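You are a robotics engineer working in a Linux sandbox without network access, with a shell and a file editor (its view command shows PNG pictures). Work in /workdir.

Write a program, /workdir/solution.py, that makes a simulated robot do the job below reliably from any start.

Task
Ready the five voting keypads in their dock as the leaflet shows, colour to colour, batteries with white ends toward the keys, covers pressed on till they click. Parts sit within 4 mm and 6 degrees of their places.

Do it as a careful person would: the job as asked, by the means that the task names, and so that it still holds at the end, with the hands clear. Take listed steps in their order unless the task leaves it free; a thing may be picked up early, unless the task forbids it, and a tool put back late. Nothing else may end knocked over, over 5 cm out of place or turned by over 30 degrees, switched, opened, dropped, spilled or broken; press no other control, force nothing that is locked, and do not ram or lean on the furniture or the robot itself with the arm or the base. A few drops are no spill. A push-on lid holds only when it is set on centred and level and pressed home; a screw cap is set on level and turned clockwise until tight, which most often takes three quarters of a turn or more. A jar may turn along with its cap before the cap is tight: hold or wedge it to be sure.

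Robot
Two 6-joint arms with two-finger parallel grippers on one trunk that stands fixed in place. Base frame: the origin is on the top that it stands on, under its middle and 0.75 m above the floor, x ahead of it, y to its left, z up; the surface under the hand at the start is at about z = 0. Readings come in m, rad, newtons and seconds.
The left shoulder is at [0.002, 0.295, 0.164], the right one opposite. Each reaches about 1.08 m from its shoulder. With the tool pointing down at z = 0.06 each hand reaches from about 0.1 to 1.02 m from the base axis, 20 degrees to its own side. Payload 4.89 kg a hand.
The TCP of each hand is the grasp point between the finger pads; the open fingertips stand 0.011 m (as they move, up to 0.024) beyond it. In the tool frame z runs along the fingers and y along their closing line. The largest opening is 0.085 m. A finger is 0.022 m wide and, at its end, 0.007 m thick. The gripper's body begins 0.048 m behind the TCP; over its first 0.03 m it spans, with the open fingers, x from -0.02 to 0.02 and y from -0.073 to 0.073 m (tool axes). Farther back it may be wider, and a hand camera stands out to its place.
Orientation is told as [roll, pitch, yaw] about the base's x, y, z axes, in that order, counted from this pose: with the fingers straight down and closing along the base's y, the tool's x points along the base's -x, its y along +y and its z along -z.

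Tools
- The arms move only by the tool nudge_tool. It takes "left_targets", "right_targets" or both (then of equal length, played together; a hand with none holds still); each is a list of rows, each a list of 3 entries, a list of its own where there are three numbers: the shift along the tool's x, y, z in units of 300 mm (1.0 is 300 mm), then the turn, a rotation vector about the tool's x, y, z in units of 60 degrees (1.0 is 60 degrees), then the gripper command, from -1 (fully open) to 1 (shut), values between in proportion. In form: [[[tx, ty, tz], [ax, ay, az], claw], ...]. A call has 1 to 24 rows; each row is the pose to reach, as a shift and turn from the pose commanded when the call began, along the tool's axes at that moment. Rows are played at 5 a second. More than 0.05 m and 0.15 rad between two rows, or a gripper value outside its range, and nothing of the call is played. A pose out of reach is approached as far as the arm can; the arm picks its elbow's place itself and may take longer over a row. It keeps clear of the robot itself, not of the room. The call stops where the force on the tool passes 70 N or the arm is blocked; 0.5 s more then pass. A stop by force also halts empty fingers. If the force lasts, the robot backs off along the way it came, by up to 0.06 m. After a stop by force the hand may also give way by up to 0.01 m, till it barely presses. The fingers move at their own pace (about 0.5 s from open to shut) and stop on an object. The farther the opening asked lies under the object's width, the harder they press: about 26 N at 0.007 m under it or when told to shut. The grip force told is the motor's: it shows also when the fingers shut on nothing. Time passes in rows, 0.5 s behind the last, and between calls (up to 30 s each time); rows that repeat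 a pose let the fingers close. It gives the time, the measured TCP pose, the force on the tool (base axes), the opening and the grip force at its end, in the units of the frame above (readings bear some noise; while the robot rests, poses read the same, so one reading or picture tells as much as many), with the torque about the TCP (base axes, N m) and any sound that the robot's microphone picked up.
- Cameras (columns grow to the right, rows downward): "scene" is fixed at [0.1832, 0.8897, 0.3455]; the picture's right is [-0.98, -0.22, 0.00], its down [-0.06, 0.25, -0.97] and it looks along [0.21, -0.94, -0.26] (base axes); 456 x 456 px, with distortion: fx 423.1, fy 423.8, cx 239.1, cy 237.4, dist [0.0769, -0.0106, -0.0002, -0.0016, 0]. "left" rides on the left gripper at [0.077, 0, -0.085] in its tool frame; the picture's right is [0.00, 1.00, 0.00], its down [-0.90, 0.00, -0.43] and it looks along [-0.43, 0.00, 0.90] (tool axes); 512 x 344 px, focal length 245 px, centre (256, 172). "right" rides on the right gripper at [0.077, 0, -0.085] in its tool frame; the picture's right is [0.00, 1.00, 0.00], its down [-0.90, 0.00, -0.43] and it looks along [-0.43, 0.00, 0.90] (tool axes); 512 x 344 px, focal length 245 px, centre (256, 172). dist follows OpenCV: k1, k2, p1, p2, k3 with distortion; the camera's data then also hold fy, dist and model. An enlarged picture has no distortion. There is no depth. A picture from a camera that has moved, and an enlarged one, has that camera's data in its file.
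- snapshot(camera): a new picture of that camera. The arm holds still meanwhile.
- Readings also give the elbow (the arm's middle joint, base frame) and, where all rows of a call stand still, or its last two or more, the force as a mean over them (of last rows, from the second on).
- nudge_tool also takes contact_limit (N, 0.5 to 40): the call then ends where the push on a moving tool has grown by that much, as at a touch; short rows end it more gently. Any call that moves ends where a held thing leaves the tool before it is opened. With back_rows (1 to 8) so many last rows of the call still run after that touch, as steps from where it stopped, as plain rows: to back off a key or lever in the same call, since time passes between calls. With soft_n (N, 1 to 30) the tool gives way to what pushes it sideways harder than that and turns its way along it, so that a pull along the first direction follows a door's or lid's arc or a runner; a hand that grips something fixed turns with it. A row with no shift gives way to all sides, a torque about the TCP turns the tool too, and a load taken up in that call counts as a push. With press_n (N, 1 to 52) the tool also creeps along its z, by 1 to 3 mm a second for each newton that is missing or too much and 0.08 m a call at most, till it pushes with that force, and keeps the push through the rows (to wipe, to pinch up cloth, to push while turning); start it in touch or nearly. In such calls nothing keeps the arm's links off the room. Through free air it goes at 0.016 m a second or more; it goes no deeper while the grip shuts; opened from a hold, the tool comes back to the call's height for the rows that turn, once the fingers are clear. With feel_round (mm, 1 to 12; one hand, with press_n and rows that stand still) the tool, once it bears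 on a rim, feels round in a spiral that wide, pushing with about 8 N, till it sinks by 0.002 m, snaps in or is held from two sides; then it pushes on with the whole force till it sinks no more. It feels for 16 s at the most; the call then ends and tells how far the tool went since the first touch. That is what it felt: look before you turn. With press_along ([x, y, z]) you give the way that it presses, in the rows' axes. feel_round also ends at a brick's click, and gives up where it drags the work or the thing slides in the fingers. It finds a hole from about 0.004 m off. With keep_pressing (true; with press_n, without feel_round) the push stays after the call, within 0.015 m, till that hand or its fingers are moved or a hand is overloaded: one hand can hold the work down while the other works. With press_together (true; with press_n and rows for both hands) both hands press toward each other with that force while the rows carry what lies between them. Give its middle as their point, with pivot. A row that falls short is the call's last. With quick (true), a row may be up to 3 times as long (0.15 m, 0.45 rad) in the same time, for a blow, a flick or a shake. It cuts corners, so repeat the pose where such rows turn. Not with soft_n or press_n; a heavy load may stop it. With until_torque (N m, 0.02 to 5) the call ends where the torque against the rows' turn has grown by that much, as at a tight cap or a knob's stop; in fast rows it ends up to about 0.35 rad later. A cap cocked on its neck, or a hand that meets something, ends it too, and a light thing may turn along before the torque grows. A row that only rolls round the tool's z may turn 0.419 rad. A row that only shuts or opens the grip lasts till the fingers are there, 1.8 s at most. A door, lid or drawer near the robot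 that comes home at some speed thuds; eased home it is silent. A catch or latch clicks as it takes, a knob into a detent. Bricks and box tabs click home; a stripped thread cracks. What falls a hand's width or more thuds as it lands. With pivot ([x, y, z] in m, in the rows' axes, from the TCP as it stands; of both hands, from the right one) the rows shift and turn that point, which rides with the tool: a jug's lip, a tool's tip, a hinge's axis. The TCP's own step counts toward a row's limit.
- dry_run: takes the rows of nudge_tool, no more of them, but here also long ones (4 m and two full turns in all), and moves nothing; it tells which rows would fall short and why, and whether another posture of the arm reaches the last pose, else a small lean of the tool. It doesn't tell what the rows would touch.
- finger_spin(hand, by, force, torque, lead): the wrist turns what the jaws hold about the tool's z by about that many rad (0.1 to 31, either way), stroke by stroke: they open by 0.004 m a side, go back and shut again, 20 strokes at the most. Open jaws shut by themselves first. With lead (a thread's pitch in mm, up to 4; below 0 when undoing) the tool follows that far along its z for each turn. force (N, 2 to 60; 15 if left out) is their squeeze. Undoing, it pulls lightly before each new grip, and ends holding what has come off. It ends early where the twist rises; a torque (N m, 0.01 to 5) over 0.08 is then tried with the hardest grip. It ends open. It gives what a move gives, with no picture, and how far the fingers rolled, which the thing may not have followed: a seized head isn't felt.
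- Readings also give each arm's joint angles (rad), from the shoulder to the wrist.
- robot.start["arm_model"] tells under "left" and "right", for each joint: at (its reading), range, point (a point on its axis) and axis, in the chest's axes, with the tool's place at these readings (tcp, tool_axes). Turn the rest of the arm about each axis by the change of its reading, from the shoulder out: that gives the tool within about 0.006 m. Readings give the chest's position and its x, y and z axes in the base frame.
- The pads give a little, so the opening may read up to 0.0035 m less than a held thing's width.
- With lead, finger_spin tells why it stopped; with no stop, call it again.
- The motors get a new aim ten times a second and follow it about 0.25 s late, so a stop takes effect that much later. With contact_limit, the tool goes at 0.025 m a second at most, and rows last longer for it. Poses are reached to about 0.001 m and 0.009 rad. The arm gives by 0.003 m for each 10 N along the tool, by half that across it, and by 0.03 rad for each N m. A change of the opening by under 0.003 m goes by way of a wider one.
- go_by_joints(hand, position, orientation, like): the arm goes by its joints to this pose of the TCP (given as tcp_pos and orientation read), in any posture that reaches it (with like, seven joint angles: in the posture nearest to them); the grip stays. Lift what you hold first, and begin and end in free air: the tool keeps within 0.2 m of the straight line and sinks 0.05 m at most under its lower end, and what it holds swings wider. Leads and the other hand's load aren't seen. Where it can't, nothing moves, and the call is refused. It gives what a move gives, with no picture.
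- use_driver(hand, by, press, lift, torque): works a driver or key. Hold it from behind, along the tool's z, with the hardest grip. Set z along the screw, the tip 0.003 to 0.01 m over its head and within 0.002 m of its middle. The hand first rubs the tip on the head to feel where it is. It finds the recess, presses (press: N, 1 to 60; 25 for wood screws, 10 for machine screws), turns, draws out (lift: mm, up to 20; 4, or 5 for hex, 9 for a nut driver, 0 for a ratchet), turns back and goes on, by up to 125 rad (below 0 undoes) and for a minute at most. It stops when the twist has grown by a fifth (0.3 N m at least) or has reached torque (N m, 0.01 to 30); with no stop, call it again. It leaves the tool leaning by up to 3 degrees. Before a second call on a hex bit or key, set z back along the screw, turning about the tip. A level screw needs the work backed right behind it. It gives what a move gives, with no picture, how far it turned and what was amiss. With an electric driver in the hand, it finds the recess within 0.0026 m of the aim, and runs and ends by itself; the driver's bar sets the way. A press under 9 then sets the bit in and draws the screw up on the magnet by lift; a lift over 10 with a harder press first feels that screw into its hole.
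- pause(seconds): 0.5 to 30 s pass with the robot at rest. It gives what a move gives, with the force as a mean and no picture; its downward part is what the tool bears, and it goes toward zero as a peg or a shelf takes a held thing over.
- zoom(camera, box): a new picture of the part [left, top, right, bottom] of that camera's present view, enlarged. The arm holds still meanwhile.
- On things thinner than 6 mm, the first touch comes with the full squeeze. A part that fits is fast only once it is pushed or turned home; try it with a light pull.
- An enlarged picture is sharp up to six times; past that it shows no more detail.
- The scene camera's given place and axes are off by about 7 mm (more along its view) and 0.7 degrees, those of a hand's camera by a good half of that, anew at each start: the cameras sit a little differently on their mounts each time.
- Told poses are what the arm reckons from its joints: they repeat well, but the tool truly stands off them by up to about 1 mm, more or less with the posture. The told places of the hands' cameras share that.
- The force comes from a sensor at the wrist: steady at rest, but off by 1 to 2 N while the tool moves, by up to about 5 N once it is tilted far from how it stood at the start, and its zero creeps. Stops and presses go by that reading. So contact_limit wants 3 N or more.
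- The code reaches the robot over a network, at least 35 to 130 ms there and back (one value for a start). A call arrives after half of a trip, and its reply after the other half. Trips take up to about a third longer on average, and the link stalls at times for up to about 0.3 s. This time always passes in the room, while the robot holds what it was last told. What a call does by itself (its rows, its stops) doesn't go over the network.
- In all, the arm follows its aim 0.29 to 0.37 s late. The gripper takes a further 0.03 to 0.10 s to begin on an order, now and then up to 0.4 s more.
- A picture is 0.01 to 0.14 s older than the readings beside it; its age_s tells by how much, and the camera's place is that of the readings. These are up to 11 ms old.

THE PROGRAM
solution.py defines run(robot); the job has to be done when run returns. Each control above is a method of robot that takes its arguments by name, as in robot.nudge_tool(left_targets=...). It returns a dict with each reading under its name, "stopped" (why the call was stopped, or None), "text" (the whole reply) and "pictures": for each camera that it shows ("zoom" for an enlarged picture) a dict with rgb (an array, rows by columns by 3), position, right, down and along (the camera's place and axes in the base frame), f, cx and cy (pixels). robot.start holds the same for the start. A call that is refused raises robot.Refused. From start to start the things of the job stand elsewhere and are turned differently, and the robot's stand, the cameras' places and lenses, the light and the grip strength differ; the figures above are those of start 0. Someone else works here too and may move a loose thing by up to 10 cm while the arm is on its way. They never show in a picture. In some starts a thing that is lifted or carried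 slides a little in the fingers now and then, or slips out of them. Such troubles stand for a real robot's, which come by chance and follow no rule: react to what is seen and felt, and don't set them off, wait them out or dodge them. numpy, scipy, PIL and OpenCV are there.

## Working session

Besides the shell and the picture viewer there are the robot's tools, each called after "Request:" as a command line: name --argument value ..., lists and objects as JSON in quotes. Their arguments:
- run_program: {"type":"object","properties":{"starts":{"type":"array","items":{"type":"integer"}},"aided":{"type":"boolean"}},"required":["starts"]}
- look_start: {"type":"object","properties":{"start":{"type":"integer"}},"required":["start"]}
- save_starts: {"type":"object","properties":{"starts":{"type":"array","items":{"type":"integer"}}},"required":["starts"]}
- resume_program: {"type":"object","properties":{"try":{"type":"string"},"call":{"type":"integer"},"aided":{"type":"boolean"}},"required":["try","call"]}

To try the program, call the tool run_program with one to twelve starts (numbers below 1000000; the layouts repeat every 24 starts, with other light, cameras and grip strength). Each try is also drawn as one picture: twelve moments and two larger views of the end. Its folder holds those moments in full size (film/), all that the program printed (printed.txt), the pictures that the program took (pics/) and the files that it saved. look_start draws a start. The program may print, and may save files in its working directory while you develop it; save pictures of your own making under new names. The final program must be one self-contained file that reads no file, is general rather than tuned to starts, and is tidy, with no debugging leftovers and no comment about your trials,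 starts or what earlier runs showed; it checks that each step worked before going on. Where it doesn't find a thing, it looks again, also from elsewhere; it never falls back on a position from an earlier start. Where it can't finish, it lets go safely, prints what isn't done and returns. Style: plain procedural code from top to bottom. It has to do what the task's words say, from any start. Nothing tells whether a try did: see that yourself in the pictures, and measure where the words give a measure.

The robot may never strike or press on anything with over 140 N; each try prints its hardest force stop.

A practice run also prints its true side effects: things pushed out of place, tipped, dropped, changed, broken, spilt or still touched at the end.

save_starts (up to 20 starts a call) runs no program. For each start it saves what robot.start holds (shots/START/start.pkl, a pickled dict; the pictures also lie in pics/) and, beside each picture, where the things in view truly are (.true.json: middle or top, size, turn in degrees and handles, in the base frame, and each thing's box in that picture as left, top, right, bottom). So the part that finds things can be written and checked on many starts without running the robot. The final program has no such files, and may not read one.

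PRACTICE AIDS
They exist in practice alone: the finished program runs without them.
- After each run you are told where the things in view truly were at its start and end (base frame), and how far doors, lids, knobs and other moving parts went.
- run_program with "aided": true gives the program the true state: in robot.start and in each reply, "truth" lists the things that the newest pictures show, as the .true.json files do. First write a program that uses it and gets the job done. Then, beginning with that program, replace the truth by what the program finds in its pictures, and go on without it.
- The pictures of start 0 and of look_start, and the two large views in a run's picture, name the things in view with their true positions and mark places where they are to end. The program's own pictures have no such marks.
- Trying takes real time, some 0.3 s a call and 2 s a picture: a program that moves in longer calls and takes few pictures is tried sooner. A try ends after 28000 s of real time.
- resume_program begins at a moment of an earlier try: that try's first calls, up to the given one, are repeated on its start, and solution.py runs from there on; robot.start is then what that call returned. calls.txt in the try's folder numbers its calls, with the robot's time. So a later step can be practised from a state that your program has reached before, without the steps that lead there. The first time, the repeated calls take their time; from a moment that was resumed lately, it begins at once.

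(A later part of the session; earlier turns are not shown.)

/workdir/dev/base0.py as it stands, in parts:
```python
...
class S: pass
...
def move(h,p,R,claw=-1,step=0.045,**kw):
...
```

```bash
cd /workdir; cat runs/007_start4/printed.txt | head -66 | cut -c1-110
```

```text
go [-0.5  0.2 -0.5] [ 0. -2.  0.] [0.593, -0.028, 0.0, 2.126, 2.1, 1.573, 0.593]
yaw1 [-0.1  0.  -0.2] [ 0.  0. -1.] [0.592, -0.026, 0.0, 2.124, 2.098, 1.571, 0.592]
yaw2 [-0.1  0.  -0.2] [ 0.  0. -2.] [0.592, -0.026, 0.0, 2.124, 2.098, 1.571, 0.592]
yaw3 [-0.1  0.  -0.2] [ 0.  0. -3.] [0.592, -0.026, 0.0, 2.124, 2.098, 1.571, 0.592]
yaw4 [-0.1  0.  -0.2] [ 0.  0. -4.] [0.592, -0.026, 0.0, 2.124, 2.098, 1.571, 0.592]
yaw5 [-0.1  0.  -0.2] [ 0.  0. -5.] [0.592, -0.026, 0.0, 2.124, 2.098, 1.571, 0.592]
yaw6 [-0.1  0.  -0.3] [0. 0. 2.] [0.592, -0.026, 0.0, 2.124, 2.098, 1.571, 0.6]
yaw7 [-0.1  0.  -0.3] [0. 0. 1.] [0.592, -0.026, 0.0, 2.124, 2.098, 1.571, 0.6]
yaw8 [-0.1  0.  -0.3] [0. 0. 0.] [0.592, -0.026, 0.0, 2.124, 2.098, 1.571, 0.6]
yaw9 [-0.1  0.  -0.3] [ 0.  0. -1.] [0.592, -0.026, 0.0, 2.124, 2.098, 1.571, 0.6]
yaw10 [-0.1  0.  -0.3] [ 0.  0. -2.] [0.592, -0.026, 0.0, 2.124, 2.098, 1.571, 0.6]
yaw11 [-0.1  0.  -0.3] [ 0.  0. -3.] [0.592, -0.026, 0.0, 2.124, 2.098, 1.571, 0.6]
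yaw12 [-0.1  0.  -0.3] [ 0.  0. -4.] [0.592, -0.026, 0.0, 2.124, 2.098, 1.571, 0.6]
yaw13 [-0.1  0.  -0.3] [ 0.  0. -5.] [0.592, -0.026, 0.0, 2.124, 2.098, 1.571, 0.6]
yaw14 [-0.1  0.  -0.3] [0. 0. 3.] [0.592, -0.026, 0.0, 2.124, 2.098, 1.571, 0.609]
yaw13 [-0.1  0.  -0.3] [0. 0. 4.] [0.592, -0.026, 0.0, 2.124, 2.098, 1.571, 0.609]
yaw12 [-0.1  0.  -0.3] [0. 0. 5.] [0.592, -0.026, 0.0, 2.124, 2.098, 1.571, 0.609]
yaw11 [-0.1  0.  -0.3] [ 0.  0. -2.] [0.592, -0.026, 0.0, 2.124, 2.098, 1.571, 0.6]
yaw10 [-0.1  0.  -0.3] [ 0.  0. -1.] [0.592, -0.026, 0.0, 2.124, 2.098, 1.571, 0.6]
yaw9 [-0.1  0.  -0.3] [ 0.  0. -0.] [0.592, -0.026, 0.0, 2.124, 2.098, 1.571, 0.6]
yaw8 [-0.1  0.  -0.3] [0. 0. 1.] [0.592, -0.026, 0.0, 2.124, 2.098, 1.571, 0.6]
yaw7 [-0.1  0.  -0.4] [0. 0. 2.] [0.592, -0.026, 0.0, 2.124, 2.098, 1.571, 0.6]
yaw6 [-0.1  0.  -0.3] [0. 0. 3.] [0.592, -0.026, 0.0, 2.124, 2.098, 1.571, 0.6]
yaw5 [-0.1  0.  -0.3] [0. 0. 4.] [0.592, -0.026, 0.0, 2.124, 2.098, 1.571, 0.6]
yaw4 [-0.1  0.  -0.3] [0. 0. 5.] [0.592, -0.026, 0.0, 2.124, 2.098, 1.571, 0.6]
yaw3 [-0.1  0.  -0.4] [ 0.  0. -3.] [0.592, -0.026, 0.0, 2.124, 2.098, 1.571, 0.592]
yaw2 [-0.1  0.  -0.4] [ 0.  0. -2.] [0.592, -0.026, 0.0, 2.124, 2.098, 1.571, 0.592]
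yaw1 [-0.1  0.  -0.4] [ 0.  0. -1.] [0.592, -0.026, 0.0, 2.124, 2.098, 1.571, 0.592]
yaw0 [-0.1  0.  -0.4] [0. 0. 0.] [0.592, -0.026, 0.0, 2.124, 2.098, 1.571, 0.592]
x0.2 [-0.3  0.  -0.4] [0. 0. 0.] [0.592, -0.026, 0.0, 2.124, 2.098, 1.571, 0.592]
x0.4 [-0.5  0.  -0.4] [0. 0. 0.] [0.592, -0.026, 0.0, 2.124, 2.098, 1.571, 0.592]
x0.6 [-0.7  0.  -0.4] [0. 0. 0.] [0.592, -0.026, 0.0, 2.124, 2.098, 1.571, 0.592]
x0.8 [-0.1  0.6 -0.4] [0. 0. 0.] [0.59, -0.026, 0.0, 2.124, 2.098, 1.571, 0.59]
x1.0 [-0.3  0.6 -0.4] [0. 0. 0.] [0.59, -0.026, 0.0, 2.124, 2.098, 1.571, 0.59]
x1.2 [-0.5  0.6 -0.4] [0. 0. 0.] [0.59, -0.026, 0.0, 2.124, 2.098, 1.571, 0.59]
x1.4 [-0.7  0.6 -0.4] [0. 0. 0.] [0.59, -0.026, 0.0, 2.124, 2.098, 1.571, 0.59]
x1.6 [ 0.6 -0.1 -0.3] [0. 0. 0.] [0.59, -0.023, 0.0, 2.121, 2.098, 1.571, 0.59]
x1.8 [ 0.3 -0.1 -0.4] [0. 0. 0.] [0.59, -0.023, 0.0, 2.121, 2.098, 1.571, 0.59]
x2.0 [ 0.1 -0.1 -0.4] [0. 0. 0.] [0.59, -0.023, 0.0, 2.121, 2.098, 1.571, 0.59]
x2.2 [-0.1 -0.1 -0.4] [0. 0. 0.] [0.59, -0.023, 0.0, 2.121, 2.098, 1.571, 0.59]
x2.4 [-0.3 -0.1 -0.4] [0. 0. 0.] [0.59, -0.023, 0.0, 2.121, 2.098, 1.571, 0.59]
  away [ 0.1  0.1 -0. ] [-2.  1. -1.] [0.602, -0.035, 0.0, 2.122, 2.107, 1.587, 0.618]
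back n1 h0 d0.005 [0.  0.5 0.2] [ 0. -0. -2.] [0.592, -0.028, 0.0, 2.124, 2.096, 1.571, 0.59]
  away [-0.4  0.   0.2] [ 3.  3. -3.] [0.574, -0.037, 0.0, 2.143, 2.131, 1.557, 0.572]
back n1 h0 d0.005 [-0.6  0.4  0.4] [ 2. -0. -2.] [0.592, -0.028, 0.0, 2.124, 2.094, 1.571, 0.59]
  away [-0.3  0.1  0.5] [ 4. -0. -0.] [0.595, -0.044, 0.0, 2.152, 2.135, 1.566, 0.585]
back n1 h0 d0.005 [-0.4 -0.4  0. ] [ 2. -2.  0.] [0.595, -0.026, 0.0, 2.124, 2.096, 1.573, 0.595]
  away [-0.4  0.1  0.4] [-2.  3.  1.] [0.597, -0.026, 0.0, 2.122, 2.089, 1.597, 0.606]
back n1 h0 d0.005 [ 0.1  0.  -0.2] [ 2. -2.  0.] [0.593, -0.026, 0.0, 2.122, 2.098, 1.573, 0.593]
  away [-0.4  0.3 -0.2] [1. 1. 3.] [0.579, -0.03, 0.0, 2.143, 2.138, 1.559, 0.588]
back n5 h0 d0.005 [-0.4 -0.5  0.1] [ 2. -2.  0.] [0.595, -0.026, 0.0, 2.122, 2.098, 1.573, 0.595]
  away [-0.3  0.1 -0.1] [ 0. -0. -2.] [0.609, -0.019, 0.0, 2.114, 2.073, 1.587, 0.625]
back n5 h0 d0.005 [-0.2 -0.3 -0.5] [ 0. -2.  2.] [0.593, -0.026, 0.0, 2.126, 2.101, 1.573, 0.595]
  away [-0.2 -0.1 -0.1] [-2. -1.  1.] [0.611, -0.033, 0.0, 2.121, 2.091, 1.592, 0.63]
back n5 h0 d0.005 [ 0.1 -0.2  0. ] [ 0. -2.  2.] [0.593, -0.026, 0.0, 2.124, 2.1, 1.573, 0.595]
  away [-0.4  0.4 -0.1] [-3. -4. -5.] [0.574, -0.026, 0.0, 2.119, 2.086, 1.557, 0.593]
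back n5 h0 d0.005 [-0.5  0.5 -0.4] [ 0. -2.  2.] [0.593, -0.028, 0.0, 2.128, 2.1, 1.573, 0.595]
  away [ 0.1 -0.1  0.4] [ 4.  3. -1.] [0.508, -0.059, 0.0, 2.159, 2.143, 1.499, 0.559]
back n1 h0 d0.02 [ 0.  -0.2  0.1] [-0. -2. -2.] [0.593, -0.026, 0.0, 2.122, 2.098, 1.573, 0.592]
  away [0.6 0.2 0.5] [-3.  2.  3.] [0.651, -0.077, 0.0, 2.164, 2.126, 1.651, 0.613]
back n1 h0 d0.02 [ 0.2  0.6 -0.2] [ 2. -4. -2.] [0.593, -0.028, 0.0, 2.126, 2.1, 1.574, 0.592]
  away [-0.5  0.   0.4] [ 1. -2. -0.] [0.569, -0.049, 0.0, 2.098, 2.046, 1.482, 0.531]
back n1 h0 d0.02 [-0.1  0.   0.2] [-2. -2.  2.] [0.592, -0.028, 0.0, 2.126, 2.101, 1.571, 0.593]
  away [0.3 0.5 0.5] [-0. -2. -2.] [0.501, -0.072, 0.0, 2.164, 2.142, 1.487, 0.532]
back n1 h0 d0.02 [ 0.1  0.  -0.2] [-2. -2. -2.] [0.592, -0.026, 0.0, 2.124, 2.1, 1.571, 0.592]
  away [-0.7 -0.   0.3] [-0. -2. -5.] [0.571, -0.065, 0.0, 2.135, 2.149, 1.532, 0.62]
```

```bash
cd /workdir; cat > tmp/c1.py <<'E'
import pickle,numpy as np
from scipy.spatial.transform import Rotation as Rot
R0=np.diag([-1.,1.,-1.])
def rmat(rpy): return Rot.from_euler('xyz',rpy).as_matrix()@R0
L=pickle.load(open('runs/006_start4/log.pkl','rb'))
np.set_printoptions(precision=4,suppress=True,linewidth=200)
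for tag,r,pics in L[::2]:
    p=list(pics.values())[0]
    R=rmat(r['left_orientation']); t=np.array(r['left_tcp_pos'])
    print(tag,R.T@(p['position']-t),R.T@p['along'],R.T@p['right'],p['f'],p['cx'],p['cy'],p['age_s'])
for s in range(8):
    d=pickle.load(open(f'shots/{s}/start.pkl','rb'))
    for h in ['left','right']:
        p=d['pictures'][h]; R=np.array(d['arm_model'][h]['tool_axes']).T; t=np.array(d[h+'_tcp_pos'])
        print(s,h,R.T@(p['position']-t),R.T@p['along'],R.T@p['right'],p['f'],p['cx'],p['cy'],[k for k in p if k not in('rgb','position','right','down','along','f','cx','cy','age_s')])
E
python3 tmp/c1.py
```

```text
dock [ 0.0768 -0.0006 -0.0851] [-0.4302  0.0004  0.9028] [ 0.0006  1.     -0.0002] 244.9 256.0 172.0 0.021
dock [ 0.0772  0.0001 -0.0852] [-0.43   -0.0015  0.9029] [-0.0011  1.      0.0011] 244.9 256.0 172.0 0.022
dock [ 0.0769  0.0006 -0.085 ] [-0.429  -0.0011  0.9033] [-0.001   0.9999  0.0008] 244.9 256.0 172.0 0.044
dock [ 0.0774 -0.     -0.0849] [-0.4314 -0.0006  0.9021] [0.002  1.     0.0016] 244.9 256.0 172.0 0.034
dock [ 0.077  -0.0006 -0.0849] [-0.4307  0.0007  0.9025] [ 0.0017  1.     -0.0001] 244.9 256.0 172.0 0.046
dock [ 0.0763 -0.0004 -0.0852] [-0.43    0.0023  0.9028] [ 0.0024  1.0001 -0.0015] 244.9 256.0 172.0 0.033
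dock [ 0.0762  0.0003 -0.085 ] [-0.4295  0.0003  0.903 ] [-0.0002  0.9999 -0.0004] 244.9 256.0 172.0 0.046
dock [ 0.0764 -0.0001 -0.0849] [-0.4308  0.0017  0.9024] [-0.0005  1.     -0.002 ] 244.9 256.0 172.0 0.032
dock [ 0.0774 -0.0006 -0.0846] [-0.4324  0.0022  0.9016] [ 0.002   1.     -0.0013] 244.9 256.0 172.0 0.043
dock [ 0.0769 -0.0004 -0.085 ] [-0.4322  0.0014  0.9018] [ 0.0011  1.     -0.0011] 244.9 256.0 172.0 0.048
claw [ 0.0769 -0.0006 -0.0851] [-0.4323 -0.001   0.9017] [-0.0001  1.      0.001 ] 244.9 256.0 172.0 0.017
claw [ 0.077  -0.0005 -0.085 ] [-0.4313 -0.001   0.9021] [-0.0005  1.      0.0009] 244.9 256.0 172.0 0.042
claw [ 0.0771 -0.0008 -0.0848] [-0.4322  0.0006  0.9018] [-0.      1.     -0.0007] 244.9 256.0 172.0 0.028
0 left [ 0.0763  0.0004 -0.0852] [-0.4307 -0.0001  0.9025] [-0.0007  1.     -0.0003] 244.9 256.0 172.0 []
0 right [ 0.078  -0.0002 -0.0841] [-0.4307  0.0001  0.9025] [-0.0002  1.     -0.0002] 244.9 256.0 172.0 []
1 left [ 0.0765 -0.0001 -0.0845] [-0.4295  0.0004  0.9031] [-0.0007  1.     -0.0008] 244.9 256.0 172.0 []
1 right [ 0.0777  0.0003 -0.0838] [-0.4297  0.0003  0.9029] [-0.0008  1.     -0.0009] 244.9 256.0 172.0 []
2 left [ 0.0772  0.0004 -0.0848] [-0.4303 -0.      0.9026] [-0.0002  1.     -0.0001] 244.9 256.0 172.0 []
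2 right [ 0.0765 -0.0005 -0.0841] [-0.4301  0.0001  0.9028] [ 0.0002  1.     -0.0002] 244.9 256.0 172.0 []
3 left [ 0.0768  0.0004 -0.085 ] [-0.4299 -0.0015  0.9029] [-0.001   1.      0.0012] 244.9 256.0 172.0 []
3 right [ 0.0773 -0.0005 -0.0841] [-0.4298 -0.0017  0.9029] [-0.0014  1.      0.0012] 244.9 256.0 172.0 []
4 left [ 0.0771 -0.0007 -0.085 ] [-0.4314  0.0003  0.9022] [ 0.      1.     -0.0002] 244.9 256.0 172.0 []
4 right [ 0.0763  0.0008 -0.0839] [-0.4315  0.0004  0.9021] [ 0.0002  1.     -0.0003] 244.9 256.0 172.0 []
5 left [ 0.0766  0.0005 -0.0852] [-0.4328  0.0008  0.9015] [ 0.0003  1.     -0.0007] 244.9 256.0 172.0 []
5 right [ 0.0773 -0.0007 -0.0839] [-0.4325  0.001   0.9016] [ 0.0003  1.     -0.001 ] 244.9 256.0 172.0 []
6 left [ 0.0765 -0.0002 -0.0848] [-0.4303 -0.0002  0.9027] [-0.0003  1.      0.0002] 244.9 256.0 172.0 []
6 right [ 0.0775  0.0003 -0.0843] [-0.4302 -0.0005  0.9028] [0.     1.     0.0005] 244.9 256.0 172.0 []
7 left [ 0.0767  0.0004 -0.0848] [-0.4287  0.0003  0.9034] [-0.0012  1.     -0.0008] 244.9 256.0 172.0 []
7 right [ 0.0773 -0.0005 -0.0839] [-0.4288 -0.0003  0.9034] [-0.0014  1.     -0.0003] 244.9 256.0 172.0 []
```

```bash
cd /workdir; cat > dev/meas.py <<'E'
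import pickle,json,numpy as np,cv2
from scipy.spatial.transform import Rotation as Rot
from scipy.optimize import least_squares
from scipy.ndimage import map_coordinates
np.set_printoptions(precision=4,suppress=True,linewidth=200)
def load(f):
    p=json.load(open(f[:-4]+'.json')); p['rgb']=cv2.imread(f)[...,::-1].copy(); return p
def camof(p,he):
    R=np.array([p['right'],p['down'],p['along']]).T
    U,_,V=np.linalg.svd(R); R=U@V
    return np.array(p['position'])+R@he[:3], R@Rot.from_rotvec(he[3:6]).as_matrix()
def proj(p,he,X):
    c,R=camof(p,he); Y=(X-c)@R
    f=p['f']*(1+(he[6] if len(he)>6 else 0))
    return Y[:,:2]/Y[:,2:]*f+[p['cx']-.5,p['cy']-.5]
def rect(cx,cy,hx,hy,z,which='1111'):
    c=[(cx+hx,cy-hy,z),(cx+hx,cy+hy,z),(cx-hx,cy+hy,z),(cx-hx,cy-hy,z)]
    return [(c[i],c[(i+1)%4]) for i in range(4) if which[i]=='1']
def samples(segs,n=12):
    s=np.array(segs); t=np.linspace(.1,.9,n)[None,:,None]
    X=(s[:,None,0]*(1-t)+s[:,None,1]*t).reshape(-1,3)
    D=np.repeat(s[:,1]-s[:,0],n,0); D/=np.linalg.norm(D,axis=1)[:,None]
    return X,D
def search(p,uv,nrm,r,thr=2.0):
    im=p.setdefault('fl',cv2.GaussianBlur(p['rgb'].astype(np.float32),(0,0),0.6))
    s=np.arange(-r-1,r+1.01,0.25); tan=nrm[:,::-1]*[1,-1]
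    prof=0
    for k in (-2,-1,0,1,2):
        q=uv[:,None]+nrm[:,None]*s[None,:,None]+tan[:,None]*k
        prof=prof+cv2.remap(im,q[...,0].astype(np.float32),q[...,1].astype(np.float32),cv2.INTER_CUBIC)/5
    g=np.linalg.norm(prof[:,4:]-prof[:,:-4],axis=2); s=s[2:-2]
    i=np.clip(np.argmax(g*np.exp(-.5*(s/r)**2),1),2,len(s)-3); j=np.arange(len(i))
    for _ in range(3): i=np.clip(i+(g[j,i+1]>g[j,i])*1-(g[j,i-1]>g[j,i])*1,2,len(s)-3)
    a,b,c=g[j,i-2],g[j,i],g[j,i+2]
    off=s[i]+0.5*np.clip(0.5*(a-c)/(a-2*b+c-1e-9),-1,1)
    H,W=im.shape[:2]
    ok=(b>thr)&(uv[:,0]>r+3)&(uv[:,0]<W-r-4)&(uv[:,1]>r+3)&(uv[:,1]<H-r-4)
    return off,ok
def fit(pics,model,x0,radii,prior=None,n=12,mask=None):
    """model(x,i)->(segs in world, he)"""
    x=np.array(x0,float)
    for r in radii:
        obs=[]
        for i,p in enumerate(pics):
            segs,he=model(x,i); X,D=samples(segs,n)
            uv=proj(p,he,X); t=proj(p,he,X+D*1e-4)-uv; t/=np.linalg.norm(t,axis=1)[:,None]; nr=t[:,::-1]*[1,-1]
            off,ok=search(p,uv,nr,r)
            if mask: ok&=mask(p,uv)
            obs.append((uv+nr*off[:,None],nr,ok))
        def res(x):
            o=[]
            for i,(p,(q,nr,ok)) in enumerate(zip(pics,obs)):
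                segs,he=model(x,i); X,D=samples(segs,n)
                o.append((((proj(p,he,X)-q)*nr).sum(1))[ok])
            return o
        f=lambda x:np.concatenate(res(x)+([prior(x)] if prior else []))
        x=least_squares(f,x,loss='cauchy',f_scale=max(.3,r/6),x_scale=1e-3).x
    print('median abs res',[round(float(np.median(abs(o))),2) for o in res(x)])
    return x
def draw(p,segs,he,sc=2):
    im=cv2.resize(np.clip(p['rgb']*1.5,0,255).astype(np.uint8),None,fx=sc,fy=sc,interpolation=cv2.INTER_CUBIC)
    for a,b in segs:
        X,_=samples([(a,b)],14)
        for q in (proj(p,he,X)+.5)*sc-.5: cv2.circle(im,tuple(np.round(q*16).astype(int)),16,(255,0,255),-1,cv2.LINE_AA,4)
    return im[...,::-1]
def place(segs,x,y,z,yaw):
    R=Rot.from_euler('z',yaw).as_matrix(); return np.array(segs)@R.T+[x,y,z]
E
cat > tmp/m1.py <<'E'
import sys; sys.path.insert(0,'dev')
from meas import *
L=pickle.load(open('runs/006_start4/log.pkl','rb'))
pics=[list(p.values())[0] for t,r,p in L if t=='dockz']
pics+=[load('runs/005_start4/pics/%03d_zoom.png'%i) for i in (23,24,26,27)]
names='x y z yaw hx hy hz rx ry rz pitch pcx phx phy tcx thx thy'.split()
def dock(x):
    pitch,pcx,phx,phy,tcx,thx,thy=x[10:17]
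    s=rect(0,0,.085,.185,.018)
    for k in range(-2,3):
        s+=rect(pcx,k*pitch,phx,phy,.018)+rect(tcx,k*pitch,thx,thy,.018)
    return place(s,*x[:4])
def model(x,i): return dock(x),x[4:10]
def mask(p,uv): return (uv[:,1]-p['cy'])/p['f']<0.13
x0=[.34,.07,0,0,0,0,0,0,0,0,.074,.007,.069,.026,-.074,.007,.025]
# coarse start from the tags alone
def model0(x,i):
    s=[]
    for k in range(-2,3): s+=rect(-.074,k*.074,.007,.025,.018)
    return place(s,*x[:4]),x[4:10]
x=fit(pics,model0,x0[:10],[14,10,6,3],mask=mask,prior=lambda x:np.r_[x[4:7]/.004,x[7:10]/.007,x[2]/.001])
print(x*1000)
x=fit(pics,model,list(x)+x0[10:],[4,3,2,1.5,1.5],mask=mask)
print(dict(zip(names,np.round(x*1000,2))))
np.save('tmp/he4.npy',x[4:10])
cv2.imwrite('tmp/a.png',np.vstack([np.hstack([draw(pics[i],*model(x,i),1.5) for i in r]) for r in([0,4],[12,13])]))
E
python3 tmp/m1.py
```

```text
median abs res [0.42, 0.52, 0.27, 0.92, 1.18, 1.09, 0.5, 0.23, 0.15, nan, 0.19, 0.4, 0.2, nan]
[340.748   69.3625  -0.33     0.5194  -4.654   -1.7385  -0.6228   2.6508   7.2006  -0.6836]
median abs res [0.2, 0.21, 0.19, 0.41, 0.3, 0.37, 0.33, 0.31, 0.4, 0.22, 0.19, 0.13, 0.65, 0.33]
{'x': np.float64(340.34), 'y': np.float64(69.31), 'z': np.float64(-0.51), 'yaw': np.float64(1.75), 'hx': np.float64(-4.72), 'hy': np.float64(-1.46), 'hz': np.float64(-1.27), 'rx': np.float64(3.62), 'ry': np.float64(7.22), 'rz': np.float64(-1.71), 'pitch': np.float64(74.12), 'pcx': np.float64(6.94), 'phx': np.float64(68.87), 'phy': np.float64(25.89), 'tcx': np.float64(-73.74), 'thx': np.float64(7.43), 'thy': np.float64(24.95)}
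numpy/_core/fromnumeric.py:3860: RuntimeWarning: Mean of empty slice.
  return _methods._mean(a, axis=axis, dtype=dtype,
numpy/_core/_methods.py:144: RuntimeWarning: invalid value encountered in scalar divide
  ret = ret.dtype.type(ret / rcount)
```

View /workdir/tmp/a.png

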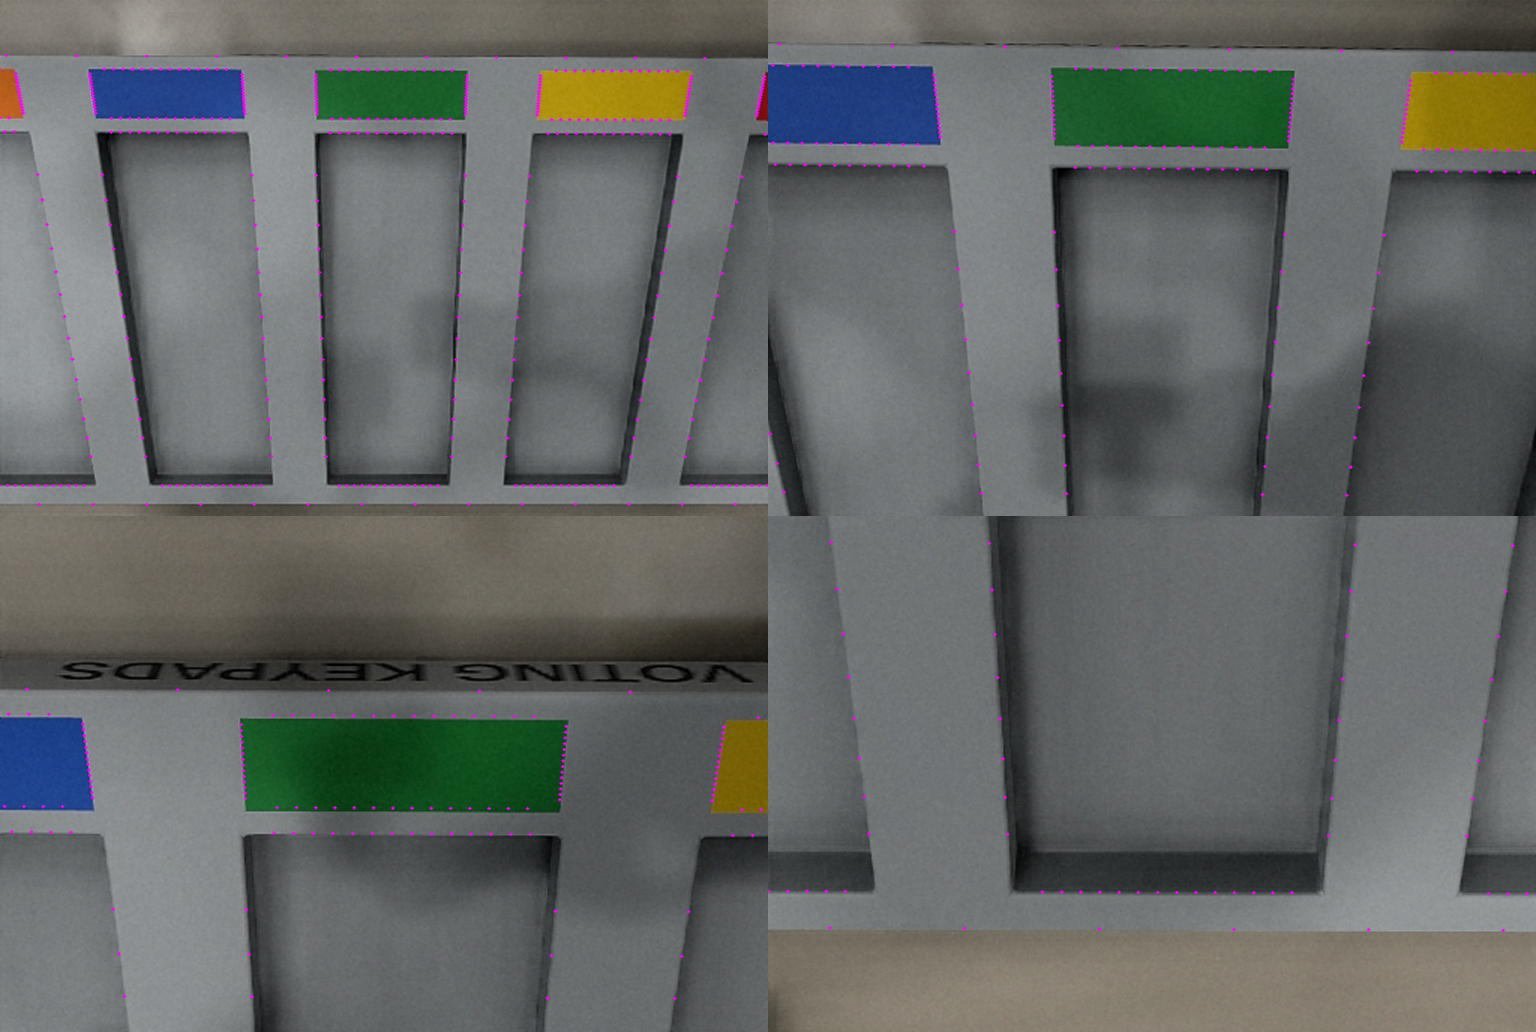

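```bash
cd /workdir; cat > tmp/m2.py <<'E'
import sys; sys.path.insert(0,'dev')
from meas import *
he=np.load('tmp/he4.npy')
ids=(10,11,13,14,17,19)
pics=[load('runs/005_start4/pics/%03d_zoom.png'%i) for i in ids]
# hand-picked points (montage px, scale 1.25) -> triangulate
org={10:(0,430),11:(640,430),13:(1280,430),14:(0,860),17:(640,860),19:(1280,860)}
def ray(i,u,v):
    p=pics[ids.index(i)]; c,R=camof(p,he)
    u=(u-org[i][0])/1.25; v=(v-org[i][1])/1.25
    d=R@np.array([(u-p['cx'])/p['f'],(v-p['cy'])/p['f'],1]); return c,d/np.linalg.norm(d)
a=np.radians(23); Rk=Rot.from_euler('z',a).as_matrix(); k=np.array([.5193,.2093,-0.0005])
def tri(name,*o):
    A=0;b=0
    for i,u,v in o:
        c,d=ray(i,u,v); M=np.eye(3)-np.outer(d,d); A=A+M; b=b+M@c
    X=np.linalg.solve(A,b); print(name,np.round(Rk.T@(X-k)*1000,1))
tri('base corner',(11,753,487),(14,79,934))
tri('neck outer A',(11,781,505),(14,113,967))
tri('neck outer B',(11,1186,508),(14,545,968))
tri('neck outer C',(11,1184,812),(14,546,1195))
tri('neck outer D',(11,779,811),(14,159,1195))
tri('neck inner A',(11,798,536),(14,137,995))
tri('neck inner B',(11,1167,539),(14,527,997))
tri('neck inner C',(11,1165,783),(14,527,1175))
tri('neck inner D',(11,797,781),(14,176,1174))
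tri('divider A',(11,818,649),(14,170,1052))
tri('divider B',(11,1162,651),(14,520,1052))
tri('divider C',(11,1162,669),(14,520,1066))
tri('plus2',(11,1076,723),(14,436,1076),(19,1553,1214))
tri('key YES a',(10,360,576),(13,1646,618))
tri('key YES b',(10,403,646),(13,1678,670))
tri('key NO c',(10,358,733),(13,1637,730))
tri('key C a',(10,423,577),(13,1709,618))
tri('key A a',(10,486,577),(13,1773,618))
tri('key B c',(10,527,735),(13,1796,730))
tri('disp a',(10,549,578),(13,1837,618))
tri('disp b',(10,605,579),(13,1896,618))
tri('disp c',(10,604,735),(13,1868,729))
tri('block a',(10,335,549),(13,1616,593))
tri('block d',(10,334,761),(13,1613,742))
tri('block c',(10,624,762),(13,1885,742))
tri('contact top',(11,1164,565),(14,522,1008))
tri('contact top',(11,1164,620),(14,522,1048))
tri('contact top -',(11,804,565),(14,147,1008))
# pocket floor
p=load('runs/005_start4/pics/027_zoom.png'); c,R=camof(p,he)
for v in (710,743):
    d=R@np.array([(330/1.25-p['cx'])/p['f'],((v-430)/1.25-p['cy'])/p['f'],1]); print('pocket wall z',(c+d*((.34034+.00694+.06887-c[0])/d[0]))[2]+.0005)
E
python3 tmp/m2.py
```

```text
base corner [-67.4  24.9  15.3]
neck outer A [-62.7  22.   18.8]
neck outer B [-5.  21.8 19.1]
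neck outer C [ -5.  -21.4  19.9]
neck outer D [-62.8 -21.5  19.3]
neck inner A [-60.1  17.6  19.3]
neck inner B [-7.5 17.4 19.8]
neck inner C [ -7.8 -17.3  19.6]
neck inner D [-60.  -17.3  19.1]
divider A [-58.8   1.5  12.9]
divider B [-8.5  1.5 13.2]
divider C [-8.5 -1.2 13.3]
plus2 [-21.4  -9.3   6.6]
key YES a [ 6.7 18.1 27.4]
key YES b [15.6  2.1 27.2]
key NO c [  6.  -17.9  27.3]
key C a [20.9 18.  27.3]
key A a [35.1 18.  27.4]
key B c [ 44.8 -18.2  27.3]
disp a [49.5 17.8 27.3]
disp b [62.5 17.7 27.2]
disp c [ 62.4 -18.2  27.2]
block a [ 0.5 24.4 26.3]
block d [  0.4 -24.6  25.1]
block c [ 67.8 -24.5  25.7]
contact top [-8.1 13.8 17.9]
contact top [-8.2  5.9 17.3]
contact top - [-59.7  13.5  17.3]
pocket wall z 0.009040765005868229
pocket wall z 0.017807994588974085
```

```bash
cd /workdir; cat > dev/e5.py <<'E'
LOG=[]
def keep(tag,h,r):
    LOG.append((tag,h,{k:v for k,v in S.last.items() if k not in('pictures','text')},list(r['pictures'].values())[0]))
def shot(tag,h,p,pitch,yaw=0):
    move(h,p,rmat([0,pitch,yaw]))
    S.last=S.robot.pause(seconds=0.5)
    keep(tag,h,S.robot.snapshot(camera=h))
    keep(tag+'z',h,S.robot.zoom(camera=h,box=[0,0,300,202]))
    keep(tag+'z',h,S.robot.zoom(camera=h,box=[212,0,512,202]))
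def run(robot):
    S.robot=robot; S.last=robot.start
    move('right',[0.45,-0.55,0.38],rmat([0,0,0]))
    shot('far','left',[0.50,0.20,0.38],0.05)
    shot('near','left',[0.38,0.15,0.38],0.35)
    shot('pole','left',[0.45,0.05,0.38],1.0)
    move('left',[0.45,0.55,0.38],rmat([0,0,0]))
    shot('far','right',[0.50,-0.30,0.38],0.05)
    shot('near','right',[0.38,-0.2,0.38],0.35)
    pickle.dump(LOG,open('log.pkl','wb'))
E
cat dev/base0.py dev/e5.py > solution.py
```

```text
(no output)
```

Request:
run_program --starts '[1,6,9,21]'

```text
start 1: the program ran to its end; ended at 20 s after 27 calls; force stops 0; side effects: none; picture: runs/008_start1/film.png
truly, at the start (base frame, m): keypad dock middle [0.29, 0.12, 0.009], turned -90.0 degrees; voting keypad middle [0.435, 0.412, 0.021], turned -88.0 degrees; voting keypad middle [0.093, 0.243, 0.013], turned 5.0 degrees; voting keypad middle [0.507, 0.415, 0.021], turned -88.0 degrees; voting keypad middle [0.291, 0.408, 0.021], turned -88.0 degrees; voting keypad middle [0.439, 0.151, 0.013], turned -76.0 degrees; battery middle [0.155, -0.058, 0.007], turned -84.0 degrees; battery middle [0.388, -0.108, 0.015], turned 41.0 degrees; battery cover middle [0.275, -0.224, 0.013], turned -128.0 degrees; battery middle [0.555, -0.138, 0.011], turned 155.0 degrees; battery middle [0.105, -0.172, 0.007], turned -93.0 degrees; battery cover middle [0.503, -0.255, 0.013], turned -179.0 degrees; battery middle [0.249, -0.122, 0.015], turned -140.0 degrees; battery middle [0.451, -0.132, 0.015], turned -105.0 degrees; battery cover middle [0.327, -0.341, 0.011], turned 75.0 degrees; battery middle [0.323, -0.178, 0.015], turned -85.0 degrees
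truly, at the end (base frame, m): keypad dock middle [0.29, 0.12, 0.009], turned -90.0 degrees; voting keypad middle [0.435, 0.412, 0.021], turned -88.0 degrees; voting keypad middle [0.093, 0.243, 0.013], turned 5.0 degrees; voting keypad middle [0.507, 0.415, 0.021], turned -88.0 degrees; voting keypad middle [0.291, 0.408, 0.021], turned -88.0 degrees; voting keypad middle [0.439, 0.151, 0.013], turned -76.0 degrees; battery middle [0.155, -0.058, 0.007], turned -84.0 degrees; battery middle [0.388, -0.108, 0.015], turned 41.0 degrees; battery cover middle [0.275, -0.224, 0.013], turned -128.0 degrees; battery middle [0.555, -0.138, 0.011], turned 155.0 degrees; battery middle [0.105, -0.172, 0.007], turned -93.0 degrees; battery cover middle [0.503, -0.255, 0.013], turned -179.0 degrees; battery middle [0.249, -0.122, 0.015], turned -140.0 degrees; battery middle [0.451, -0.132, 0.015], turned -105.0 degrees; battery cover middle [0.327, -0.341, 0.011], turned 75.0 degrees; battery middle [0.323, -0.178, 0.015], turned -85.0 degrees
move right [ 0.45 -0.55  0.38] -> [0.4501, -0.5497, 0.3799] [0.002, -0.004, 0.0] None [] 2.2 2.1
move left [0.5  0.2  0.38] -> [0.4998, 0.2004, 0.3796] [-0.002, 0.045, 0.0] None [] 1.54 3.7
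move left [0.38 0.15 0.38] -> [0.3803, 0.1504, 0.3804] [-0.002, 0.347, -0.002] None [] 1.3 6.3
move left [0.45 0.05 0.38] -> [0.4498, 0.0497, 0.38] [0.005, 0.997, 0.007] None [] 1.67 9.2
move left [0.45 0.55 0.38] -> [0.4513, 0.5492, 0.3795] [-0.004, 0.003, 0.0] None [] 3.01 13.6
move right [ 0.5  -0.3   0.38] -> [0.4993, -0.2993, 0.3799] [-0.002, 0.05, -0.002] None [] 2.62 15.6
move right [ 0.38 -0.2   0.38] -> [0.3806, -0.2007, 0.3799] [-0.002, 0.349, 0.0] None [] 1.74 18.4

start 6: the program ran to its end; ended at 20 s after 27 calls; force stops 0; side effects: none; picture: runs/008_start6/film.png
truly, at the start (base frame, m): keypad dock middle [0.339, 0.118, 0.009], turned -95.0 degrees; voting keypad middle [0.48, 0.415, 0.021], turned -90.0 degrees; voting keypad middle [0.233, 0.484, 0.021], turned -57.0 degrees; voting keypad middle [0.552, 0.415, 0.021], turned -90.0 degrees; voting keypad middle [0.336, 0.415, 0.021], turned -90.0 degrees; voting keypad middle [0.408, 0.415, 0.021], turned -90.0 degrees; battery middle [0.514, -0.052, 0.007], turned -175.0 degrees; battery cover middle [0.145, -0.171, 0.005], turned -145.0 degrees; battery middle [0.498, 0.148, 0.007], turned -98.0 degrees; battery middle [0.524, -0.239, 0.015], turned 4.0 degrees; battery cover middle [0.496, -0.008, 0.005], turned 74.0 degrees; battery middle [0.582, -0.026, 0.007], turned 173.0 degrees; battery middle [0.517, -0.344, 0.012], turned 115.0 degrees; battery cover middle [0.393, -0.405, 0.005], turned 175.0 degrees; battery middle [0.259, -0.281, 0.015], turned -63.0 degrees; battery middle [0.148, 0.042, 0.007], turned -171.0 degrees
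truly, at the end (base frame, m): keypad dock middle [0.339, 0.118, 0.009], turned -95.0 degrees; voting keypad middle [0.48, 0.415, 0.021], turned -90.0 degrees; voting keypad middle [0.233, 0.484, 0.021], turned -57.0 degrees; voting keypad middle [0.552, 0.415, 0.021], turned -90.0 degrees; voting keypad middle [0.336, 0.415, 0.021], turned -90.0 degrees; voting keypad middle [0.408, 0.415, 0.021], turned -90.0 degrees; battery middle [0.15, 0.166, 0.007], turned 155.0 degrees; battery middle [0.514, -0.052, 0.007], turned -175.0 degrees; battery cover middle [0.145, -0.171, 0.005], turned -145.0 degrees; battery middle [0.498, 0.148, 0.007], turned -98.0 degrees; battery middle [0.524, -0.239, 0.015], turned 4.0 degrees; battery cover middle [0.496, -0.008, 0.005], turned 74.0 degrees; battery middle [0.582, -0.026, 0.007], turned 173.0 degrees; battery middle [0.517, -0.344, 0.012], turned 115.0 degrees; battery cover middle [0.393, -0.405, 0.005], turned 175.0 degrees; battery middle [0.259, -0.281, 0.015], turned -63.0 degrees
move right [ 0.45 -0.55  0.38] -> [0.4496, -0.5498, 0.3798] [0.004, -0.002, 0.0] None [] 2.61 2.5
move left [0.5  0.2  0.38] -> [0.4996, 0.2007, 0.3797] [0.0, 0.044, 0.0] None [] 1.82 4.5
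move left [0.38 0.15 0.38] -> [0.3798, 0.1498, 0.3811] [0.004, 0.351, 0.0] None [] 1.36 7.0
move left [0.45 0.05 0.38] -> [0.4499, 0.0497, 0.38] [-0.004, 0.993, -0.005] None [] 1.71 10.0
move left [0.45 0.55 0.38] -> [0.4486, 0.5502, 0.3809] [0.002, 0.0, 0.004] None [] 3.11 14.3
move right [ 0.5  -0.3   0.38] -> [0.5005, -0.3, 0.3795] [-0.009, 0.051, -0.002] None [] 2.12 16.2
move right [ 0.38 -0.2   0.38] -> [0.38, -0.2004, 0.3808] [0.0, 0.349, 0.0] None [] 1.96 19.0

start 9: the program ran to its end; ended at 19 s after 27 calls; force stops 0; side effects: none; picture: runs/008_start9/film.png
truly, at the start (base frame, m): keypad dock middle [0.329, 0.061, 0.009], turned -92.0 degrees; voting keypad middle [0.477, 0.366, 0.021], turned -92.0 degrees; voting keypad middle [0.193, 0.354, 0.018], turned -59.0 degrees; voting keypad middle [0.552, 0.33, 0.021], turned 94.0 degrees; voting keypad middle [0.333, 0.37, 0.021], turned -92.0 degrees; voting keypad middle [0.405, 0.368, 0.021], turned -92.0 degrees; battery middle [0.53, -0.071, 0.007], turned -177.0 degrees; battery middle [0.651, -0.327, 0.007], turned 80.0 degrees; battery cover middle [0.339, -0.396, 0.01], turned -19.0 degrees; battery middle [0.466, 0.116, 0.007], turned 33.0 degrees; battery middle [0.449, -0.069, 0.007], turned 101.0 degrees; battery cover middle [0.607, -0.222, 0.011], turned 154.0 degrees; battery middle [0.576, -0.349, 0.015], turned 84.0 degrees; battery middle [0.162, -0.353, 0.007], turned -51.0 degrees; battery cover middle [0.253, -0.233, 0.013], turned 81.0 degrees; battery middle [0.236, -0.167, 0.015], turned -152.0 degrees
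truly, at the end (base frame, m): keypad dock middle [0.329, 0.061, 0.009], turned -92.0 degrees; voting keypad middle [0.477, 0.366, 0.021], turned -92.0 degrees; voting keypad middle [0.193, 0.354, 0.018], turned -59.0 degrees; voting keypad middle [0.552, 0.33, 0.021], turned 94.0 degrees; voting keypad middle [0.333, 0.37, 0.021], turned -92.0 degrees; voting keypad middle [0.405, 0.368, 0.021], turned -92.0 degrees; battery middle [0.53, -0.071, 0.007], turned -177.0 degrees; battery middle [0.651, -0.327, 0.007], turned 80.0 degrees; battery cover middle [0.339, -0.396, 0.01], turned -19.0 degrees; battery middle [0.466, 0.116, 0.007], turned 33.0 degrees; battery middle [0.449, -0.069, 0.007], turned 101.0 degrees; battery cover middle [0.607, -0.222, 0.011], turned 154.0 degrees; battery middle [0.576, -0.349, 0.015], turned 84.0 degrees; battery middle [0.162, -0.353, 0.007], turned -51.0 degrees; battery cover middle [0.253, -0.233, 0.013], turned 81.0 degrees; battery middle [0.236, -0.167, 0.015], turned -152.0 degrees
move right [ 0.45 -0.55  0.38] -> [0.4498, -0.5491, 0.3798] [0.0, -0.003, 0.0] None [] 1.66 1.8
move left [0.5  0.2  0.38] -> [0.4999, 0.2, 0.3804] [-0.002, 0.05, -0.002] None [] 1.2 3.1
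move left [0.38 0.15 0.38] -> [0.3801, 0.1499, 0.3801] [0.0, 0.341, -0.002] None [] 1.28 5.8
move left [0.45 0.05 0.38] -> [0.4503, 0.0507, 0.3798] [-0.002, 0.998, -0.004] None [] 1.65 8.8
move left [0.45 0.55 0.38] -> [0.4476, 0.5489, 0.3796] [0.0, 0.005, 0.009] None [] 3.12 13.2
move right [ 0.5  -0.3   0.38] -> [0.5001, -0.2998, 0.3802] [-0.005, 0.051, -0.002] None [] 2.59 15.2
move right [ 0.38 -0.2   0.38] -> [0.3798, -0.201, 0.3802] [0.003, 0.345, 0.0] None [] 1.66 18.0

start 21: the program ran to its end; ended at 18 s after 27 calls; force stops 0; side effects: none; picture: runs/008_start21/film.png
truly, at the start (base frame, m): keypad dock middle [0.306, 0.056, 0.009], turned -179.0 degrees; voting keypad middle [0.479, 0.264, 0.021], turned -93.0 degrees; voting keypad middle [0.22, 0.314, 0.021], turned -4.0 degrees; voting keypad middle [0.553, 0.205, 0.021], turned 79.0 degrees; voting keypad middle [0.335, 0.271, 0.021], turned -93.0 degrees; voting keypad middle [0.407, 0.267, 0.021], turned -93.0 degrees; battery middle [0.366, -0.142, 0.007], turned -164.0 degrees; battery middle [0.401, -0.178, 0.007], turned 177.0 degrees; battery cover middle [0.269, -0.362, 0.013], turned 101.0 degrees; battery middle [0.193, -0.147, 0.007], turned 147.0 degrees; battery middle [0.507, -0.078, 0.007], turned 37.0 degrees; battery cover middle [0.65, -0.276, 0.005], turned 69.0 degrees; battery middle [0.596, -0.417, 0.007], turned 97.0 degrees; battery middle [0.528, -0.178, 0.007], turned 154.0 degrees; battery cover middle [0.085, -0.271, 0.005], turned 42.0 degrees; battery middle [0.286, -0.274, 0.015], turned -151.0 degrees
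truly, at the end (base frame, m): keypad dock middle [0.306, 0.056, 0.009], turned -179.0 degrees; voting keypad middle [0.479, 0.264, 0.021], turned -93.0 degrees; voting keypad middle [0.22, 0.314, 0.021], turned -4.0 degrees; voting keypad middle [0.553, 0.205, 0.021], turned 79.0 degrees; voting keypad middle [0.335, 0.271, 0.021], turned -93.0 degrees; voting keypad middle [0.407, 0.267, 0.021], turned -93.0 degrees; battery middle [0.366, -0.142, 0.007], turned -164.0 degrees; battery middle [0.401, -0.178, 0.007], turned 177.0 degrees; battery cover middle [0.269, -0.362, 0.013], turned 101.0 degrees; battery middle [0.193, -0.147, 0.007], turned 147.0 degrees; battery middle [0.507, -0.078, 0.007], turned 37.0 degrees; battery cover middle [0.65, -0.276, 0.005], turned 69.0 degrees; battery middle [0.596, -0.417, 0.007], turned 97.0 degrees; battery middle [0.528, -0.178, 0.007], turned 154.0 degrees; battery cover middle [0.085, -0.271, 0.005], turned 42.0 degrees; battery middle [0.286, -0.274, 0.015], turned -151.0 degrees
move right [ 0.45 -0.55  0.38] -> [0.4503, -0.5495, 0.3796] [-0.003, -0.004, 0.0] None [] 1.2 1.1
move left [0.5  0.2  0.38] -> [0.5001, 0.2004, 0.3801] [-0.002, 0.044, -0.002] None [] 1.9 3.0
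move left [0.38 0.15 0.38] -> [0.3803, 0.15, 0.3808] [-0.003, 0.347, -0.003] None [] 1.22 5.4
move left [0.45 0.05 0.38] -> [0.45, 0.0503, 0.3794] [0.009, 1.0, 0.005] None [] 1.69 8.3
move left [0.45 0.55 0.38] -> [0.4488, 0.5503, 0.3805] [-0.002, 0.0, 0.005] None [] 2.97 12.5
move right [ 0.5  -0.3   0.38] -> [0.5, -0.3005, 0.3804] [-0.003, 0.053, -0.001] None [] 2.6 14.6
move right [ 0.38 -0.2   0.38] -> [0.379, -0.1998, 0.3809] [0.005, 0.347, 0.005] None [] 1.53 17.2
```

```bash
cd /workdir; ls runs
```

```text
002_start1
004_start4
005_start4
006_start4
007_start4
008_start1
008_start21
008_start6
008_start9
```

```bash
cd /workdir; cat > tmp/v1.py <<'E'
import pickle,numpy as np,cv2
rows=[]
for s in (1,6,9,21):
    L=pickle.load(open(f'runs/008_start{s}/log.pkl','rb'))
    rows.append(np.hstack([p['rgb'] for t,h,r,p in L if (t,h) in (('far','left'),('near','left'),('pole','left'),('near','right'))]))
cv2.imwrite('tmp/a.png',np.vstack(rows)[...,::-1])
E
python3 tmp/v1.py
```

```text
(no output)
```

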